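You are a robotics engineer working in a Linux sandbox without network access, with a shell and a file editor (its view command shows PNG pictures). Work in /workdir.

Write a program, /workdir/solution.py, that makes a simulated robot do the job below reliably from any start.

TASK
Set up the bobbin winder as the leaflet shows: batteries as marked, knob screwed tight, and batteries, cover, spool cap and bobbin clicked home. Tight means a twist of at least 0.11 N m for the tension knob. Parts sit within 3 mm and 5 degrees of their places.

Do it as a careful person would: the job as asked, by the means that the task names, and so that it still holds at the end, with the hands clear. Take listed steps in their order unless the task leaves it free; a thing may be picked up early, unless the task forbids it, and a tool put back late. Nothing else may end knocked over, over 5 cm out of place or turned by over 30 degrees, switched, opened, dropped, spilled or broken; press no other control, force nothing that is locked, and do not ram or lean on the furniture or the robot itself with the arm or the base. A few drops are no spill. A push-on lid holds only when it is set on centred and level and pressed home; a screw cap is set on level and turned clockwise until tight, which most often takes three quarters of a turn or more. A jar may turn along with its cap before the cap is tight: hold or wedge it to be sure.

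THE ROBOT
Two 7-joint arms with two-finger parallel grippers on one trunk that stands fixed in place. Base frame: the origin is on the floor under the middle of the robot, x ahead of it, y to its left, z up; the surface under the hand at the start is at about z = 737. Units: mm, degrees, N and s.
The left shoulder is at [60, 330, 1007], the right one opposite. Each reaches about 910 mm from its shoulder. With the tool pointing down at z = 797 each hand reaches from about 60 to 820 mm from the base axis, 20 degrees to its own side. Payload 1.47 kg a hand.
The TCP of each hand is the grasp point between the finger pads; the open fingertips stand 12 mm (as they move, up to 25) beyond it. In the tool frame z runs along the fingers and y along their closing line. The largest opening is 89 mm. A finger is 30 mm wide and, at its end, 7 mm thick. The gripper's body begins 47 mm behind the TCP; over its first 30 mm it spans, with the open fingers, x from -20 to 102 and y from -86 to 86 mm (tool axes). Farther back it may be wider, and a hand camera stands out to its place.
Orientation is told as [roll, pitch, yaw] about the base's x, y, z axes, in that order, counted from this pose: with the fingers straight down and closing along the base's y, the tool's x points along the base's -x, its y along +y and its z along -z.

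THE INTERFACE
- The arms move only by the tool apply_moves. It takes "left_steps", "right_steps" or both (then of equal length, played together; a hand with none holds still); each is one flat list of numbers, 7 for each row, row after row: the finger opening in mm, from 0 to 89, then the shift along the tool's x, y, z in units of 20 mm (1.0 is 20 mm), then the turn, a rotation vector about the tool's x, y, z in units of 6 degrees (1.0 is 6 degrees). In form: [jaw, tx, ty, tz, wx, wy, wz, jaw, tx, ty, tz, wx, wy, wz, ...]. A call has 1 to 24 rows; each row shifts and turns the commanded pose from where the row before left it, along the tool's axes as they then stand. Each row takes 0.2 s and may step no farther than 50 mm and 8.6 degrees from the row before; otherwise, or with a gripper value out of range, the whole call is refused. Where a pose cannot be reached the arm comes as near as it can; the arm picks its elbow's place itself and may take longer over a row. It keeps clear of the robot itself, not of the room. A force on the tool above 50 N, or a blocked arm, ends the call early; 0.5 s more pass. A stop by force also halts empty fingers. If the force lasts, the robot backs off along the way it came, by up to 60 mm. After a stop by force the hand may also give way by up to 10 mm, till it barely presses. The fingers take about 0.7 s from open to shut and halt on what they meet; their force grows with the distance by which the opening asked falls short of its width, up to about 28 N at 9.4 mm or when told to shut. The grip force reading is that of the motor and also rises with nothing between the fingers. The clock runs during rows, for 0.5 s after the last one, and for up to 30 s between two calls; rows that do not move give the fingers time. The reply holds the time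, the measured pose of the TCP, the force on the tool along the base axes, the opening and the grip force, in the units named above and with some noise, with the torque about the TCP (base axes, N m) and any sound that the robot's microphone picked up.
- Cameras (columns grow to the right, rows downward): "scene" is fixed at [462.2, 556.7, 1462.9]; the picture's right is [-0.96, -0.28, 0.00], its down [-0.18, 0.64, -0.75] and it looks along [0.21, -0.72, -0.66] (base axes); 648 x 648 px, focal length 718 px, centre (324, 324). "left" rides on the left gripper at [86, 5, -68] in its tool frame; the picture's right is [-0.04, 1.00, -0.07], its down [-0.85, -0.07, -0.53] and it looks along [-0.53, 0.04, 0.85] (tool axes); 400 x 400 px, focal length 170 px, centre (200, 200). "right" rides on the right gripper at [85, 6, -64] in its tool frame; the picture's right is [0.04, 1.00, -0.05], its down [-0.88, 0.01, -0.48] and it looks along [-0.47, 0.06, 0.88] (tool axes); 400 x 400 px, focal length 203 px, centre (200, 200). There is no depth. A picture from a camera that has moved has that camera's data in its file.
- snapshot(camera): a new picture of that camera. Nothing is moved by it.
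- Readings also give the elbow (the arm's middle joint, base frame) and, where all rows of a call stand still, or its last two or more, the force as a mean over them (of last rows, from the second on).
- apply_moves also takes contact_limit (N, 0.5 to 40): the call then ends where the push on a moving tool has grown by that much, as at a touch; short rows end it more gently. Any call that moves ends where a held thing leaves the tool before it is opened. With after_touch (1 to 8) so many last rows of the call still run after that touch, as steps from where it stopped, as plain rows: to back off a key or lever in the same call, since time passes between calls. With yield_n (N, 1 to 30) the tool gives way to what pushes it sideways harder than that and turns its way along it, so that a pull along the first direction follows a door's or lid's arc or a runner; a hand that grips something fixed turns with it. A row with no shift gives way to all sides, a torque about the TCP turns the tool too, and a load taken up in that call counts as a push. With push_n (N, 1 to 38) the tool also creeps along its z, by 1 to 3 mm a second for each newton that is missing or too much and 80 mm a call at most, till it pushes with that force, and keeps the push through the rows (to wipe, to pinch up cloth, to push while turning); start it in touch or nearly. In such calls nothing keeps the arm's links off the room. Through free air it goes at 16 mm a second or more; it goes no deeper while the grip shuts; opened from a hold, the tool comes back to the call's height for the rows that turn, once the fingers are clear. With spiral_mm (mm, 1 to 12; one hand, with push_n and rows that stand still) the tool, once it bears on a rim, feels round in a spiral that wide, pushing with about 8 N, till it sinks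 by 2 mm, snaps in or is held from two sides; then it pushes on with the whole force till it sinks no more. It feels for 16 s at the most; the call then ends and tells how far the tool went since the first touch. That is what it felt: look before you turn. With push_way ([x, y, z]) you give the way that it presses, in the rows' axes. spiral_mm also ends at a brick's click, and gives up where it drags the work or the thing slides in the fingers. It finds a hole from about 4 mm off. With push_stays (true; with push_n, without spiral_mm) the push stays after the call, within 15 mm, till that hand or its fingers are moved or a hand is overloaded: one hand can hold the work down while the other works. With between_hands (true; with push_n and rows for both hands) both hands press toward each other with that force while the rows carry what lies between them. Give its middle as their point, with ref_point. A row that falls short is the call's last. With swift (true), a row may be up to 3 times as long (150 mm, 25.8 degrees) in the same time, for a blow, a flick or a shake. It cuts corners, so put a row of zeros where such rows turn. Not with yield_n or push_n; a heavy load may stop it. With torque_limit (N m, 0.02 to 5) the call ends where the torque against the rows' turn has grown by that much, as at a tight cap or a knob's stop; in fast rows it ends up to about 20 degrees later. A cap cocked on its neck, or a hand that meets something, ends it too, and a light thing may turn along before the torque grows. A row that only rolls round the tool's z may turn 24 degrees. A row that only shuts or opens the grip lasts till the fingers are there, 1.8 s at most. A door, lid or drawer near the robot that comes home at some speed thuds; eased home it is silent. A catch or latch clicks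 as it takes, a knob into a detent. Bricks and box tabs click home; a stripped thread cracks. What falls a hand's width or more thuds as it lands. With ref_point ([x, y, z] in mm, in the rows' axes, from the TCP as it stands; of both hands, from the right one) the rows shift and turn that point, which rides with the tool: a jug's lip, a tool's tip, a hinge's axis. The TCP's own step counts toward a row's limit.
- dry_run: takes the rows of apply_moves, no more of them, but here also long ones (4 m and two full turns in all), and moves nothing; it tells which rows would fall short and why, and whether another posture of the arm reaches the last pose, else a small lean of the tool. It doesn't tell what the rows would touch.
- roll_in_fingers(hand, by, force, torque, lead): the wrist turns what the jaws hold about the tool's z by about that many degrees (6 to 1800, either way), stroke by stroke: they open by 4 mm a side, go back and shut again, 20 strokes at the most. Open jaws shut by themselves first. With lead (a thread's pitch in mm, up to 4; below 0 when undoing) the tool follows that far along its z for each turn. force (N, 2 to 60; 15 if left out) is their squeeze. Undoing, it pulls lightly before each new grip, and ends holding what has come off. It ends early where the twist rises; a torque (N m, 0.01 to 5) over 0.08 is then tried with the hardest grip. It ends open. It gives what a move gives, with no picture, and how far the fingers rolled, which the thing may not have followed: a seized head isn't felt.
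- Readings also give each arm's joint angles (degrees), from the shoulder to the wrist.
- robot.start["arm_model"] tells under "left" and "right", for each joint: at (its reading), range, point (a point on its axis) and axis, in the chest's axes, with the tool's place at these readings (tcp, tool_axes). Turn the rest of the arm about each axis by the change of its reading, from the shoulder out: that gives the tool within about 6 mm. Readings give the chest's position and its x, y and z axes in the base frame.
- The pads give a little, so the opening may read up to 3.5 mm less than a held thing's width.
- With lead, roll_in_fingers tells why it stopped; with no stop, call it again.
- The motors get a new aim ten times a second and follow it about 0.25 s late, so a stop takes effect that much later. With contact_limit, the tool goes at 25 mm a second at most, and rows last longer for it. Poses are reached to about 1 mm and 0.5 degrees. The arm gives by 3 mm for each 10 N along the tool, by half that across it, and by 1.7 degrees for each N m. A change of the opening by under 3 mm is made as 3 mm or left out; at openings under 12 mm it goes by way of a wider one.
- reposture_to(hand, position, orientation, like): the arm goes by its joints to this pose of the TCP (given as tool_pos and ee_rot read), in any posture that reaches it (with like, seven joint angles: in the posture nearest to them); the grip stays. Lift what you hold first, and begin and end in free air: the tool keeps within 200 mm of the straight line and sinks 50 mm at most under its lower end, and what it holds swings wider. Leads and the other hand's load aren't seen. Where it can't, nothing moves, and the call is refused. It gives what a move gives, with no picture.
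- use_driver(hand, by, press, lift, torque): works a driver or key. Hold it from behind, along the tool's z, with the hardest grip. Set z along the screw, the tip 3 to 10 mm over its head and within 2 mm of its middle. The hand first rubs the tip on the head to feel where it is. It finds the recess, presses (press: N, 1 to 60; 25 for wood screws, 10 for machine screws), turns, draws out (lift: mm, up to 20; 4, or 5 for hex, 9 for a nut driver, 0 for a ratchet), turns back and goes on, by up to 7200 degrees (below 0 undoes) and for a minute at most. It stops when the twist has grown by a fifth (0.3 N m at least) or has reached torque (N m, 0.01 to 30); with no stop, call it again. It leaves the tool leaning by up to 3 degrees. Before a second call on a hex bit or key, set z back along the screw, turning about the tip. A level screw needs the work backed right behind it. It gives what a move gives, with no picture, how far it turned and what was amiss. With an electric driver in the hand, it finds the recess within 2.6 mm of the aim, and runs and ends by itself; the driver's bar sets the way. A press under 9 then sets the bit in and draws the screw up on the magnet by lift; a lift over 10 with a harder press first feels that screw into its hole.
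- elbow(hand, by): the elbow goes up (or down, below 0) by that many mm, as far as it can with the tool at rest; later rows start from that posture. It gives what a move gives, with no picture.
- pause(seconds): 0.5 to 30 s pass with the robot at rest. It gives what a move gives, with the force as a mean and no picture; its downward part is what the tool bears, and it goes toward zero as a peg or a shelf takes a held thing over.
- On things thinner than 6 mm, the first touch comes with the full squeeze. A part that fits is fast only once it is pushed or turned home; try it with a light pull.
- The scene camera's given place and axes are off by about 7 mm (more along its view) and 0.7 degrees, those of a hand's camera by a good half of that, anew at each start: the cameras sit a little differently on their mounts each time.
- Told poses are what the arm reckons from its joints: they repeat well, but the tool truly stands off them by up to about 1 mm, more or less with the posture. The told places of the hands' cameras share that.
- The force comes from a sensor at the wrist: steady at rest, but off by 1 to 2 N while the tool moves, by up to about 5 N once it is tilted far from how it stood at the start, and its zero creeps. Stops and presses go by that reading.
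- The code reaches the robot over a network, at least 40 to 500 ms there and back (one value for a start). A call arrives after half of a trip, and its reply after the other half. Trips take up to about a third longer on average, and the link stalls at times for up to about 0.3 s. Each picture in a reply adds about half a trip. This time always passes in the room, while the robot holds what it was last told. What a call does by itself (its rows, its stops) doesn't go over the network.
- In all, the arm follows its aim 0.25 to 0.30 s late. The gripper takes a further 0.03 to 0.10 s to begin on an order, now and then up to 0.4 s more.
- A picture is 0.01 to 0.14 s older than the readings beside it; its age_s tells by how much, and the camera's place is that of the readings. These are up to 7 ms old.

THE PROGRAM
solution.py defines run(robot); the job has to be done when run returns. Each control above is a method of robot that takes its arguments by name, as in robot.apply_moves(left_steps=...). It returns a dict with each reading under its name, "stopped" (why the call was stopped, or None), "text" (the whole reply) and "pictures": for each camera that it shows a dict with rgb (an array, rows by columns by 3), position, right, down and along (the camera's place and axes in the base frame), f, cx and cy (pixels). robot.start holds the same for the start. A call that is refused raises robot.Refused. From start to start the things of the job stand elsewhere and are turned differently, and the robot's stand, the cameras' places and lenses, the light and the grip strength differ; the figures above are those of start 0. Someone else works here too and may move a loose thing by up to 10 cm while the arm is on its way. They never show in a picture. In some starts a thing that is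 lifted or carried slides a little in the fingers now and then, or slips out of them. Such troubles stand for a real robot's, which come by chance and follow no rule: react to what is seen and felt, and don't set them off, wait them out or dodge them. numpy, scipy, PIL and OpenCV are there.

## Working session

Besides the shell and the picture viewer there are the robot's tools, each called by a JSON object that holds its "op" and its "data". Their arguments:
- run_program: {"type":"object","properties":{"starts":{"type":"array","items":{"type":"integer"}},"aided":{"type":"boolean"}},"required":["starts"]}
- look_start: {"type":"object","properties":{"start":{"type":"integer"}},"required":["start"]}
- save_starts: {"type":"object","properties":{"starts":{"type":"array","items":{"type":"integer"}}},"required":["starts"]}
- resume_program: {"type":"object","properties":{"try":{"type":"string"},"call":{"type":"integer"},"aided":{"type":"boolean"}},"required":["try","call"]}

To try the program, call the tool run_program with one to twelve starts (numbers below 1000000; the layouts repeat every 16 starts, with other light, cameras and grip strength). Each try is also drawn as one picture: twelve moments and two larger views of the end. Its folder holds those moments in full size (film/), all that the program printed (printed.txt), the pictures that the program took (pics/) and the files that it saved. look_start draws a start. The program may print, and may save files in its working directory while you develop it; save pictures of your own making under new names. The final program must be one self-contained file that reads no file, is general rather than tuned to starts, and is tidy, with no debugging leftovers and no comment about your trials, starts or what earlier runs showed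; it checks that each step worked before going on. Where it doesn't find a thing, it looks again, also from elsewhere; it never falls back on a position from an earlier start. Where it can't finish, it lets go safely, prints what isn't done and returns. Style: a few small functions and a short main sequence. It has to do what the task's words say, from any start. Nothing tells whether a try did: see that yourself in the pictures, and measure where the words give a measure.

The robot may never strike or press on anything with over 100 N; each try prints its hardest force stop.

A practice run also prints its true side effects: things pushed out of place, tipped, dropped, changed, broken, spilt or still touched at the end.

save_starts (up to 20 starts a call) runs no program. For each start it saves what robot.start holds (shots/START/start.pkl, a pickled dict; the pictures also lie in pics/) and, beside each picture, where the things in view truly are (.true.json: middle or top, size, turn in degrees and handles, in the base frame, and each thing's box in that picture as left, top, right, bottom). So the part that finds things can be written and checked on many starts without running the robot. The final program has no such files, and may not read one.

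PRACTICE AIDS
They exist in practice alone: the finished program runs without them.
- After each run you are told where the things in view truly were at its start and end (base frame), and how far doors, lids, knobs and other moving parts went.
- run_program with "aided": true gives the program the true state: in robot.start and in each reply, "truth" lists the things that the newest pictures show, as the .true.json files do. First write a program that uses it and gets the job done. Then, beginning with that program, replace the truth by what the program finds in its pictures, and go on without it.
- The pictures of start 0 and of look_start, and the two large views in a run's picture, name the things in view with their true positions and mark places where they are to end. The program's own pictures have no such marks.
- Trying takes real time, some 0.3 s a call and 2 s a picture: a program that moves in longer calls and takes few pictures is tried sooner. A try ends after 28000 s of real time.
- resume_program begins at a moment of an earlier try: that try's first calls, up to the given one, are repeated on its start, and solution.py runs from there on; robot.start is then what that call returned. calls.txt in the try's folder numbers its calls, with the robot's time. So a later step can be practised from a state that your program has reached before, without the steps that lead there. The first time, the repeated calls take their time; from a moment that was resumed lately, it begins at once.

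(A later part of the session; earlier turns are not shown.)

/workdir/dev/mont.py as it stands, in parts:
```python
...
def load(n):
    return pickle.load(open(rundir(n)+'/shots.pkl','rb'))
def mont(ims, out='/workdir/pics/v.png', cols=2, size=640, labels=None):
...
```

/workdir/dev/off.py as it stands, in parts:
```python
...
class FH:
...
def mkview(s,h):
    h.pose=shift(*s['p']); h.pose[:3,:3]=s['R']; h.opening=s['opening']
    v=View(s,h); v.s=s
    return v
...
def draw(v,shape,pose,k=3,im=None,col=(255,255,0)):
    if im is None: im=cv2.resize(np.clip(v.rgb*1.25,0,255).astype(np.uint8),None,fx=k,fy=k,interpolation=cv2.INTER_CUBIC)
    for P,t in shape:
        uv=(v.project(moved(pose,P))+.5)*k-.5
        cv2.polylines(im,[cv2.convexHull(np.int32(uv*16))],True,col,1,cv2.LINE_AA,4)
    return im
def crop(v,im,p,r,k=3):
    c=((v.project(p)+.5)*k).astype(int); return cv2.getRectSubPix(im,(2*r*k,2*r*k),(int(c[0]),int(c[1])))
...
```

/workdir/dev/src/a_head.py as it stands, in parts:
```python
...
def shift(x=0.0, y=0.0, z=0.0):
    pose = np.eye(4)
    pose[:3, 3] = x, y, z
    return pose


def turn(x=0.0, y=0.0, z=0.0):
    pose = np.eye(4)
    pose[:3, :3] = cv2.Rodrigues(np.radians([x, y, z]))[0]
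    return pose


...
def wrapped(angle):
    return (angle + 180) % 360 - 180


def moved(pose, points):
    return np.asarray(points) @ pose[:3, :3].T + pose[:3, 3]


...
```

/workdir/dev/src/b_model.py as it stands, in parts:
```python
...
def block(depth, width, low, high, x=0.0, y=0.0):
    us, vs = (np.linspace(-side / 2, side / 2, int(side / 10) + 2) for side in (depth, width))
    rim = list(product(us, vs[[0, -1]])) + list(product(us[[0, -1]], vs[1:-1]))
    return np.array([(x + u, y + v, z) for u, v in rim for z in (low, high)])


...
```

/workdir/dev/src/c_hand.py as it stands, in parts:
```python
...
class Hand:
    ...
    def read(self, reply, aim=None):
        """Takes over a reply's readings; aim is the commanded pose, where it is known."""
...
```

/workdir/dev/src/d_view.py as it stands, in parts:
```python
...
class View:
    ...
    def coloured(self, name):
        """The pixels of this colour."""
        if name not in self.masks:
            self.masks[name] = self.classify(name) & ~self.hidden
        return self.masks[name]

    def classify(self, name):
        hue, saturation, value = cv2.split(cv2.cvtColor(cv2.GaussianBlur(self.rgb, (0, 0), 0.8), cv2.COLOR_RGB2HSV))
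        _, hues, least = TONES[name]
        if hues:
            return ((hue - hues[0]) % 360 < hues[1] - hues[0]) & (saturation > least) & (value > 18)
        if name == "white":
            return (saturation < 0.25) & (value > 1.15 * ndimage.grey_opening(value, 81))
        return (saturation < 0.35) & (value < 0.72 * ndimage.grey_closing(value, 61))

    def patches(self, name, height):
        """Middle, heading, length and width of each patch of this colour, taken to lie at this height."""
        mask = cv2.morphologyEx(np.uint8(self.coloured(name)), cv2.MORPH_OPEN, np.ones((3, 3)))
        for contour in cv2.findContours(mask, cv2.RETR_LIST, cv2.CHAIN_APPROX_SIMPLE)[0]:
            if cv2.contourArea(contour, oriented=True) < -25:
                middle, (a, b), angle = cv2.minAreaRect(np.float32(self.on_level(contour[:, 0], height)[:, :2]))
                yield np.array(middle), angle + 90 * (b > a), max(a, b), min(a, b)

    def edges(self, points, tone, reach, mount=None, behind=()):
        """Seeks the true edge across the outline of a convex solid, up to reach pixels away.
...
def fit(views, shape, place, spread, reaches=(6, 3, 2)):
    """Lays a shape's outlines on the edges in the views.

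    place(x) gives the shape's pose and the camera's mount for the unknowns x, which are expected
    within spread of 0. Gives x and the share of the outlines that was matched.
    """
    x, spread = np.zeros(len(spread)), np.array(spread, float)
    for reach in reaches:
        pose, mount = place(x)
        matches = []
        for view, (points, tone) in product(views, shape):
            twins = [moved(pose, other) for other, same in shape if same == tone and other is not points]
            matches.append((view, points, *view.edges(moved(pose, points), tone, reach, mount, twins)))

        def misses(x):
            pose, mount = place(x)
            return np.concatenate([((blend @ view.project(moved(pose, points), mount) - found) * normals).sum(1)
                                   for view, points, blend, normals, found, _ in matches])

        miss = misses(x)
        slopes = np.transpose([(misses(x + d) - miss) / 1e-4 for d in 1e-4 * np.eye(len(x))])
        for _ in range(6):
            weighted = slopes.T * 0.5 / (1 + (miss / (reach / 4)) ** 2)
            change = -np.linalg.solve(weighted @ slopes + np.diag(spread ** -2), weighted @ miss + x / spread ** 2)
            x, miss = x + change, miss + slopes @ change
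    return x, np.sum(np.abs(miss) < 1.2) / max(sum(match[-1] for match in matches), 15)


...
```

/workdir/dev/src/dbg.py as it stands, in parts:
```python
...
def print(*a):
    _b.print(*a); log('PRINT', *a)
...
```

```bash
cd /workdir && cat dev/exp1.py && cat dev/collect.py | head -80 && ls runs && python3 -c "
import json
for t in json.load(open('shots/0/pics/000_scene.true.json')) if isinstance(json.load(open('shots/0/pics/000_scene.true.json')),list) else json.load(open('shots/0/pics/000_scene.true.json')).items(): print(t)"; ls shots/0/pics
```

```text
def viewing(hand, target, lean, spin, distance):
    az = heading(target - hand.shoulder)
    R = turn(z=az) @ turn(y=-lean) @ turn(z=spin) @ DOWN
    return shift(*target) @ R @ shift(*-(np.array([86, 0, -68]) + distance * np.array([-0.35, 0, 0.94])))
def tr(name, near):
    t = min(TRUTH[name], key=lambda t: norm(np.array(t['centre'])[:2] - near[:2])); W = TRUTH['bobbin winder'][0]
    Tw = shift(*W['centre'][:2], W['foot_top_z'][0]) @ turn(z=W['yaw'] + 90) @ sized(W['size'][0] / 200)
    log('TRUE', name, moved(inv(Tw), t['centre']), t['centre'], t['yaw'], t['tilt'], t['foot_top_z'], 'winder', W['centre'], W['yaw'])
def run(robot):
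    L, R = Hand(robot, 'left'), Hand(robot, 'right')
    for h in (L, R): h.unfold()
    R.move(shift(580, -100, 1000) @ turn(y=-28) @ DOWN); rough = spot_winder(R.look(), 746)
    for h, sg in ((R, -1), (L, 1)):
        V = []
        for lean, spin, d in ((25, -75 * sg, 230), (28, 0, 330), (5, 0, 220), (25, 75 * sg, 230)):
            T = viewing(h, moved(rough, (0, 0, 23)), lean, spin, d); T[2, 3] = max(T[2, 3], 746 + 140)
            h.move(h.within_reach(T)); V.append(h.look())
        h.winder, h.mount, sh = measure_winder(V, rough); log('winder', place_of(h.winder), heading(h.winder[:, 0]), norm(h.winder[:, 0]), h.mount, sh)
        h.move(h.home())
    T0 = {k: list(v) for k, v in TRUTH.items()}; T0['battery'] = [t for t in robot.start['truth'] if t['name'] == 'battery']
    for h, part, t, xy, yaw in ((L, BATTERY, T0['battery'][0], BAYS[0], -90), (L, BATTERY, T0['battery'][1], BAYS[1], -90), (L, COVER, T0['battery cover'][0], HOLDER, -90), (R, SPOOL, T0['large thread spool'][0], PIN, 0), (R, CAP, T0['spool cap'][0], PIN, 0), (R, BOBBIN, T0['large bobbin'][0], SPINDLE, 0), (R, KNOB, T0['tension knob'][0], POST, 0)):
        s = norm(h.winder[:, 0]); z0 = h.winder[2, 3]; log('=====', part.name)
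        T = viewing(h, np.array(t['centre']), 25, 0, 170); T[2, 3] = z0 + 150
        h.move(T); h.grip(part.width * s + 22)
        P = shift(*t['centre'][:2], z0 - part.foot * s) @ turn(z=t['yaw'] if yaw else 0)
        x, sh = fit([h.look()], scaled(part.shape, s), lambda x: (slid(P, x), None), (3, 3, 5 if yaw else .01)); P = slid(P, x); log('fit', x, sh)
        G = turn(z=180 if part is BATTERY else 0) @ shift(z=part.hold * s + tip_length(part.width * s)) @ DOWN
        h.move(shift(z=80) @ P @ G); h.move(shift(z=8) @ P @ G); h.move(P @ G, contact_limit=6); h.grip(0); h.look()
        seat = h.winder @ shift(*xy, part.seat) @ turn(z=yaw) @ sized(1 / s)
        up = P @ G; up[2, 3] = z0 + 110 + G[2, 3] - part.foot
        h.move(up); h.look()
        over = seat @ G; over[2, 3] = up[2, 3]
        h.move(over); h.move(shift(z=part.entry * s + 5) @ seat @ G); h.look(); tr(t['name'], place_of(seat))
        log('goal', place_of(seat @ G))
        h.move(shift(z=-3) @ seat @ G, step=2, contact_limit=2.5); h.look(); tr(t['name'], place_of(seat))
        if part is KNOB:
            h.play([np.zeros(6)] * 5, push_n=5)
            for i in range(3):
                h.play([[0, 0, 0, 0, 0, 1]] * 8, push_n=5); h.look(); tr(t['name'], place_of(seat))
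            h.read(robot.roll_in_fingers(hand='right', by=1800, force=25, torque=0.14, lead=1.5)); h.look(); tr(t['name'], place_of(seat))
        else:
            for f in (4, 8, 12, 16, 22, 30) if part is not SPOOL else (4,):
                h.play([np.zeros(6)] * 6, push_n=f)
            h.look(); tr(t['name'], place_of(seat))
        h.grip(part.width * s + 10)
        h.move(over); h.look(); tr(t['name'], place_of(seat))
        if part in (COVER, KNOB): h.move(h.home())
    robot.snapshot(camera='scene')
def View(*a): return None
def viewing(hand, target, lean, spin, distance):
    az = heading(target - hand.shoulder)
    R = turn(z=az) @ turn(y=-lean) @ turn(z=spin) @ DOWN
    pose = shift(*target) @ R @ shift(*-(np.array([86, 0, -68]) + distance * np.array([-0.35, 0, 0.94])))
    return pose
def run(robot):
    L, R = Hand(robot, 'left'), Hand(robot, 'right')
    for h in (L, R): h.unfold()
    robot.tag = 'scene'; robot.snapshot(camera='scene')
    for h, sg in ((L, 1), (R, -1)):
        robot.tag = 'survey'
        h.move(shift(580, 130 * sg, 1000) @ turn(y=-28) @ DOWN); h.look()
        W = TRUTH['bobbin winder'][0]; w = np.array(W['centre']); z0 = W['foot_top_z'][0]; w[2] = z0 + 23
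        robot.tag = 'calib'
        for lean, spin, d in ((25, -75 * sg, 230), (28, 0, 220), (5, 0, 220), (25, 75 * sg, 230)):
            T = viewing(h, w, lean, spin, d); T[2, 3] = max(T[2, 3], z0 + 140)
            h.move(h.within_reach(T)); h.look()
        names = ['battery', 'battery cover'] if h is L else ['tension knob', 'large thread spool', 'spool cap', 'large bobbin']
        for t in [t for t in robot.start['truth'] if t['name'] in names]:
            robot.tag = t['name']
            T = viewing(h, np.array(t['centre']), 25, 0, 170); T[2, 3] = max(T[2, 3], z0 + 95)
            h.move(h.within_reach(T)); h.look()
        h.move(h.home())
    if abs(robot.start['left_tool_pos'][0] - 458.5) < .3:
        robot.tag = 'hand'
        for jaw, spin in ((30, 0), (30, 90), (30, -90), (89, 90)):
            L.grip(jaw); L.move(shift(520, 130, 860) @ turn(z=spin) @ DOWN)
            R.move(shift(520, -30, 960) @ turn(z=90) @ turn(y=-50) @ turn(z=-170) @ DOWN if spin else shift(520, -130, 960) @ turn(z=-80) @ DOWN)
            R.move(shift(520, -30, 960) @ turn(z=90) @ turn(y=-50) @ turn(z=-170) @ DOWN); R.look()
002_start0
003_start0
003_start14
004_start9
005_start9
006_start9
007_start0
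007_start10
007_start12
007_start2
007_start3
007_start4
007_start5
007_start6
007_start7
007_start8
008_start9
('time_s', 0.0)
('things', [{'name': 'large thread spool', 'centre': [736.0, -309.0, 773.0], 'size': [35.0, 33.0, 54.0], 'yaw': -158.0, 'tilt': 0, 'foot_top_z': [746.0, 799.0], 'box': [303, 246, 325, 287]}, {'name': 'battery', 'centre': [735.0, 109.0, 758.0], 'size': [49.0, 25.0, 25.0], 'yaw': 171.0, 'tilt': 7, 'foot_top_z': [744.0, 772.0], 'box': [185, 470, 231, 504]}, {'name': 'battery', 'centre': [736.0, 170.0, 758.0], 'size': [49.0, 25.0, 25.0], 'yaw': -176.0, 'tilt': 6, 'foot_top_z': [745.0, 772.0], 'box': [160, 516, 209, 547]}, {'name': 'battery cover', 'centre': [846.0, 117.0, 763.0], 'size': [119.0, 40.0, 34.0], 'yaw': 104.0, 'tilt': 0, 'foot_top_z': [746.0, 779.0], 'box': [85, 421, 149, 520]}, {'name': 'tension knob', 'centre': [655.0, -282.0, 755.0], 'size': [25.0, 25.0, 18.0], 'yaw': 18.0, 'tilt': 0, 'foot_top_z': [746.0, 763.0], 'box': [352, 287, 369, 305]}, {'name': 'spool cap', 'centre': [726.0, -362.0, 754.0], 'size': [37.0, 37.0, 17.0], 'yaw': 96.0, 'tilt': 0, 'foot_top_z': [746.0, 763.0], 'box': [325, 252, 341, 269]}, {'name': 'large bobbin', 'centre': [612.0, -336.0, 751.0], 'size': [25.0, 24.0, 11.0], 'yaw': -119.0, 'tilt': 0, 'foot_top_z': [746.0, 757.0], 'box': [387, 274, 403, 289]}, {'name': 'bobbin winder', 'centre': [688.0, -86.0, 791.0], 'size': [199.0, 125.0, 91.0], 'yaw': -99.0, 'tilt': 0, 'foot_top_z': [746.0, 837.0], 'box': [221, 318, 371, 451]}, {'name': 'green-edged project board', 'centre': [708.0, -90.0, 743.0], 'size': [719.0, 324.0, 12.0], 'yaw': -99.0, 'tilt': 0, 'foot_top_z': [737.0, 749.0], 'box': [1, 219, 468, 648]}])
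000_left.json
000_left.png
000_left.true.json
000_right.json
000_right.png
000_right.true.json
000_scene.json
000_scene.png
000_scene.true.json
```

View /workdir/start0/pics/000_scene.png

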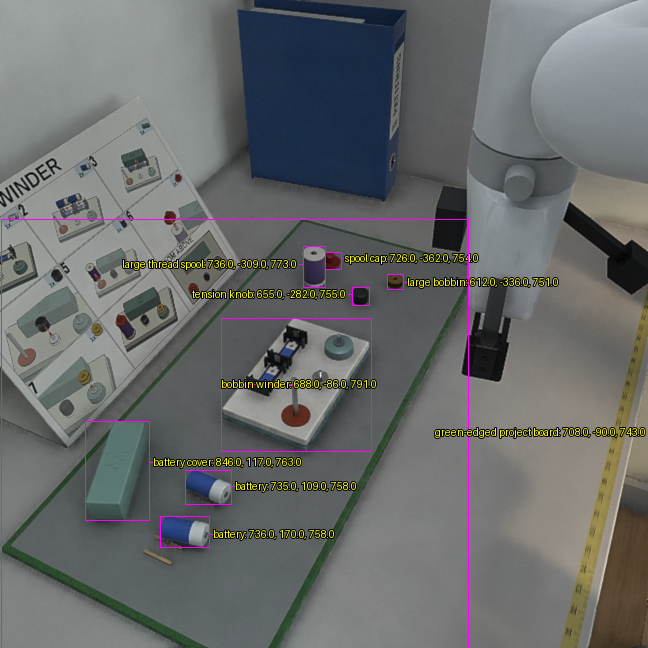

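```bash
cd /workdir/dev && cat > t.py <<'E'
from off import *
CAL=pickle.load(open('CAL.pkl','rb'))
ims=[];lab=[]
for (r,n),(w,m) in list(CAL.items()):
    if n!='right': continue
    S=load(r); h=FH(n); h.mount=m; h.level=w[2,3]-.6; sc=norm(w[:,0])
    for i,s in enumerate(S):
        if s['cam']!=n or s['tag']!='large thread spool': continue
        v=mkview(s,h)
        c=np.array([t for t in s['truth'] if t['name']=='large thread spool'][0]['centre'])
        print(r,[(np.round(a-c[:2]),round(l),round(wd)) for a,y,l,wd in v.patches('white',h.level+53*sc) if norm(a-c[:2])<40],[(np.round(a-c[:2]),round(l),round(wd)) for a,y,l,wd in v.patches('purple',h.level+28*sc) if norm(a-c[:2])<40])
        im=np.clip(v.rgb*1.25,0,255).astype(np.uint8); ims.append(im); lab.append(r)
        im=im.copy(); im[v.coloured('white')]=(255,255,0); im[v.coloured('purple')]=(255,0,255); ims.append(im); lab.append('')
mont(ims[:12],cols=4,size=360,labels=lab)
E
python3 t.py
```

```text
6:9 [(array([-22., -14.]), 207, 145)] []
7:0 [] []
7:2 [] []
7:3 [] []
7:4 [(array([  3., -40.]), 128, 92)] []
7:5 [] []
7:6 [(array([ -2., -37.]), 139, 87)] []
7:7 [] []
7:8 [] []
7:10 [] []
7:12 [(array([-13., -35.]), 223, 117)] [(array([-11.,  -8.]), 30, 28)]
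```

View /workdir/pics/v.png

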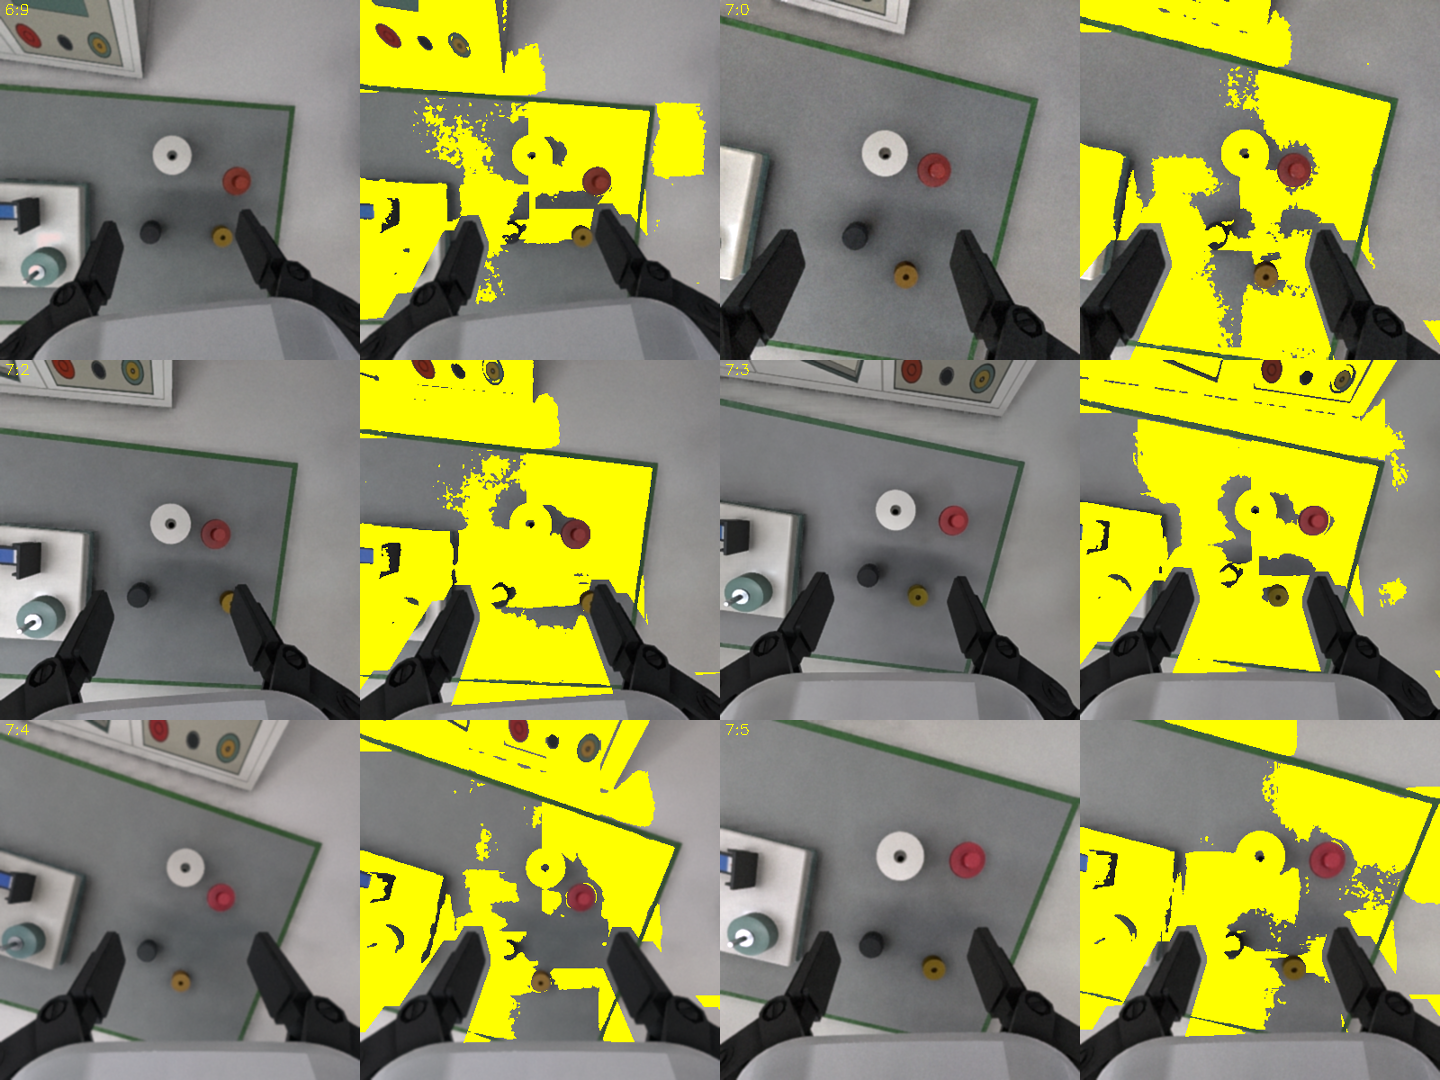

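```bash
cd /workdir/dev && python3 - <<'E'
import re
p='src/d_view.py'; s=open(p).read()
s=s.replace('''            return (saturation < 0.25) & (value > 1.15 * ndimage.grey_opening(value, 81))
''','''            return (saturation < 0.25) & (value > 1.22 * cv2.medianBlur(np.uint8(np.minimum(value, 255)), 121))
''')
s=s.replace('''            twins = [moved(pose, other) for other, same in shape if same == tone and other is not points]
            matches.append((view, points, *view.edges(moved(pose, points), tone, reach, mount, twins)))''',
'''            hiding = [moved(pose, other) for other, its_tone in shape
                      if other is not points and (its_tone == tone or tone == "purple")]
            matches.append((view, points, *view.edges(moved(pose, points), tone, reach, mount, hiding)))''')
open(p,'w').write(s)
E
python3 det.py
```

```text
0.0993237947162829
battery 59 [0.89 1.13 1.24 1.3 ] [0.98 1.7  2.57] 3 [('7:2', 17, 0.91, 137, -480), ('7:0', 9, 0.87, 34, 200), ('7:2', 17, 0.81, 129, -481)]
battery cover 31 [1.07 1.22 1.33 1.39] [0.99 2.56 5.68] 2 [('7:6', 9, 0.94, 115, 201), ('7:10', 9, 0.86, 95, 247)]
tension knob 36 [1.31 1.33 1.36 1.38] [0.86 1.78 2.19] 78 [('7:2', 15, 1.35, -36, 24), ('7:12', 15, 1.16, -37, 24), ('6:9', 8, 1.13, 254, 219), ('7:5', 8, 1.05, 239, 218), ('6:9', 1, 1.03, 32, -66), ('7:4', 1, 1.03, 32, -58)]
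large thread spool 40 [1.13 1.15 1.21 1.28] [0.88 1.85 2.41] 1 [('7:4', 8, 1.01, 90, 234)]
spool cap 47 [1.15 1.32 1.38 1.42] [0.93 1.68 2.37] 42 [('7:0', 9, 1.37, -29, 77), ('7:0', 1, 1.35, -26, 60), ('7:8', 9, 1.34, -30, 82), ('6:9', 8, 1.32, -51, 49), ('7:3', 9, 1.31, -31, 84), ('7:6', 7, 1.31, -38, 38)]
large bobbin 30 [1.18 1.21 1.38 1.46] [1.16 1.66 2.35] 0 []
3
```

View /workdir/pics/v.png

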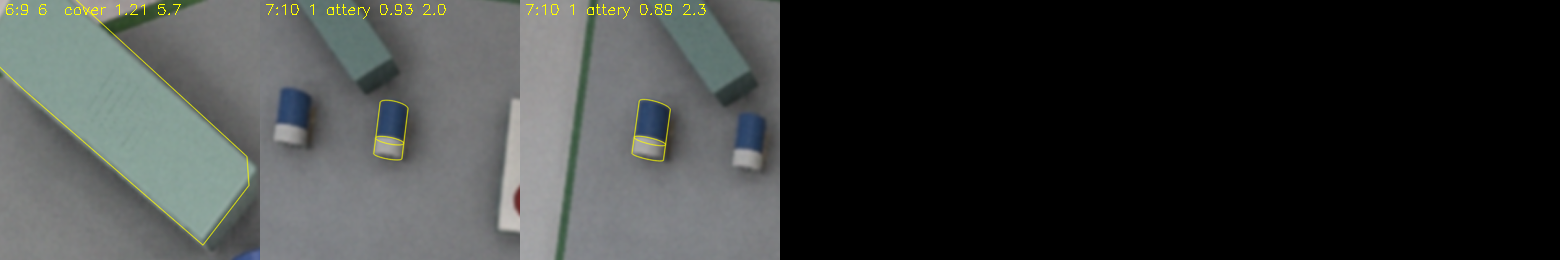

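```bash
cd /workdir/dev && python3 - <<'E'
p='src/d_view.py'; s=open(p).read()
s=s.replace('''(its_tone == tone or tone == "purple")]''','''(its_tone == tone or other[:, 2].min() >= points[:, 2].max())]''')
open(p,'w').write(s)
E
cat > t.py <<'E'
from off import *
import json
CAL=pickle.load(open('CAL.pkl','rb'))
ims=[];lab=[]
HO=[(block(32,3,23.6,46,31.6,y),'') for y in (-53,0,53)]+[(block(2,6,23.6,46,31.6+x,b+y),'') for x in (-14,14) for b in (-27,27) for y in (-20,20)]
for (r,n),(w,m) in list(CAL.items()):
    if r not in ('7:5','7:0'): continue
    S=load(r); h=FH(n); h.mount=m; h.level=w[2,3]-.6; sc=norm(w[:,0])
    for i,s in enumerate(S):
        if s['cam']!=n or s['tag']!='calib' or n!='right': continue
        v=mkview(s,h)
        ims.append(crop(v,draw(v,HO if len(ims)>=4 else [],w,k=4),moved(w,(31,0,35)),60,k=4)); lab.append(r)
mont(ims[:8],cols=4,size=400,labels=lab)
for i in range(16):
    T=json.load(open(f'../shots/{i}/pics/000_scene.true.json'))['things']
    W=[t for t in T if t['name']=='bobbin winder']
    if not W: continue
    W=W[0]; Tw=shift(*W['centre'][:2],W['foot_top_z'][0])@turn(z=W['yaw']+90)
    print(i,W['centre'][:2],W['yaw']+90,W['size'][0],*[(t['name'].split()[-1][:4],*[int(x) for x in moved(inv(Tw),t['centre'])[:2]])+((int(wrapped(t['yaw']-W['yaw']-90)),) if 'batt' in t['name'] else ())+(tuple(int(x) for x in t['size'][:2]) if 'board' in t['name'] else ()) for t in sorted(T,key=lambda t:t['name']) if t is not W])
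E
python3 t.py | tr -d "',"
```

```text
0 [688.0 -86.0] -9.0 199.0 (batt 15 199 -180) (batt 7 260 -167) (cove 124 225 113) (boar 20 0 719 324) (bobb -35 -258) (spoo 82 -212) (cap 80 -266) (knob -1 -198)
1 [620.0 -11.0] 3.0 195.0 (batt 19 196 0) (batt 19 279 0) (cove 109 247 20) (case 12 750) (boar 18 0 704 306) (bobb -18 -190) (spoo 103 -196) (reel -196 726) (cap 82 -264) (knob 2 -256)
3 [642.0 30.0] 6.0 205.0 (batt 19 198 -180) (batt 20 282 0) (cove 129 231 -74) (boar 18 0 712 307) (bobb -18 -256) (spoo 83 -209) (cap 85 -284) (knob 0 -190)
4 [664.0 32.0] -5.0 188.0 (batt 21 193 -180) (batt 20 276 0) (cove 119 230 17) (boar 20 0 699 322) (bobb -35 -241) (spoo 97 -204) (reel -194 725) (cap 81 -256) (knob -7 -190)
9 [637.0 -44.0] 0.0 204.0 (batt 21 198 177) (batt 22 283 -180) (cove 117 235 33) (boar 20 0 713 312) (bobb 0 -274) (spoo 101 -204) (cap 74 -290) (knob 5 -181)
11 [640.0 27.0] 5.0 206.0 (batt 20 203 -180) (batt 21 290 -180) (cove 118 241 -176) (case 15 750) (bobb -36 -263) (spoo 73 -187) (reel -193 726) (cap 102 -253) (knob -36 -184)
12 [683.0 -110.0] -11.0 213.0 (batt 20 194 -180) (batt 20 277 -179) (cove 112 259 53) (case 14 749) (boar 18 0 701 304) (bobb -7 -285) (spoo 65 -188) (reel -194 726) (cap 65 -258) (knob -11 -163)
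13 [607.0 -37.0] -1.0 204.0 (batt 20 205 0) (batt 5 293 176) (cove 126 224 133) (case 13 750) (boar 19 0 736 321) (bobb -10 -250) (spoo 80 -203) (reel -194 726) (cap 94 -311) (knob -36 -198)
14 [643.0 7.0] 3.0 216.0 (batt 17 203 -180) (batt 17 289 -180) (cove 92 235 92) (case 4 750) (bobb -16 -243) (spoo 75 -210) (reel -203 724) (cap 90 -299) (knob -14 -202)
15 [637.0 -91.0] -3.0 189.0 (batt 20 198 -180) (batt 21 283 0) (cove 111 255 177) (case 14 749) (boar 18 -1 716 303) (bobb -2 -190) (spoo 83 -198) (reel -193 725) (cap 71 -266) (knob -3 -261)
```

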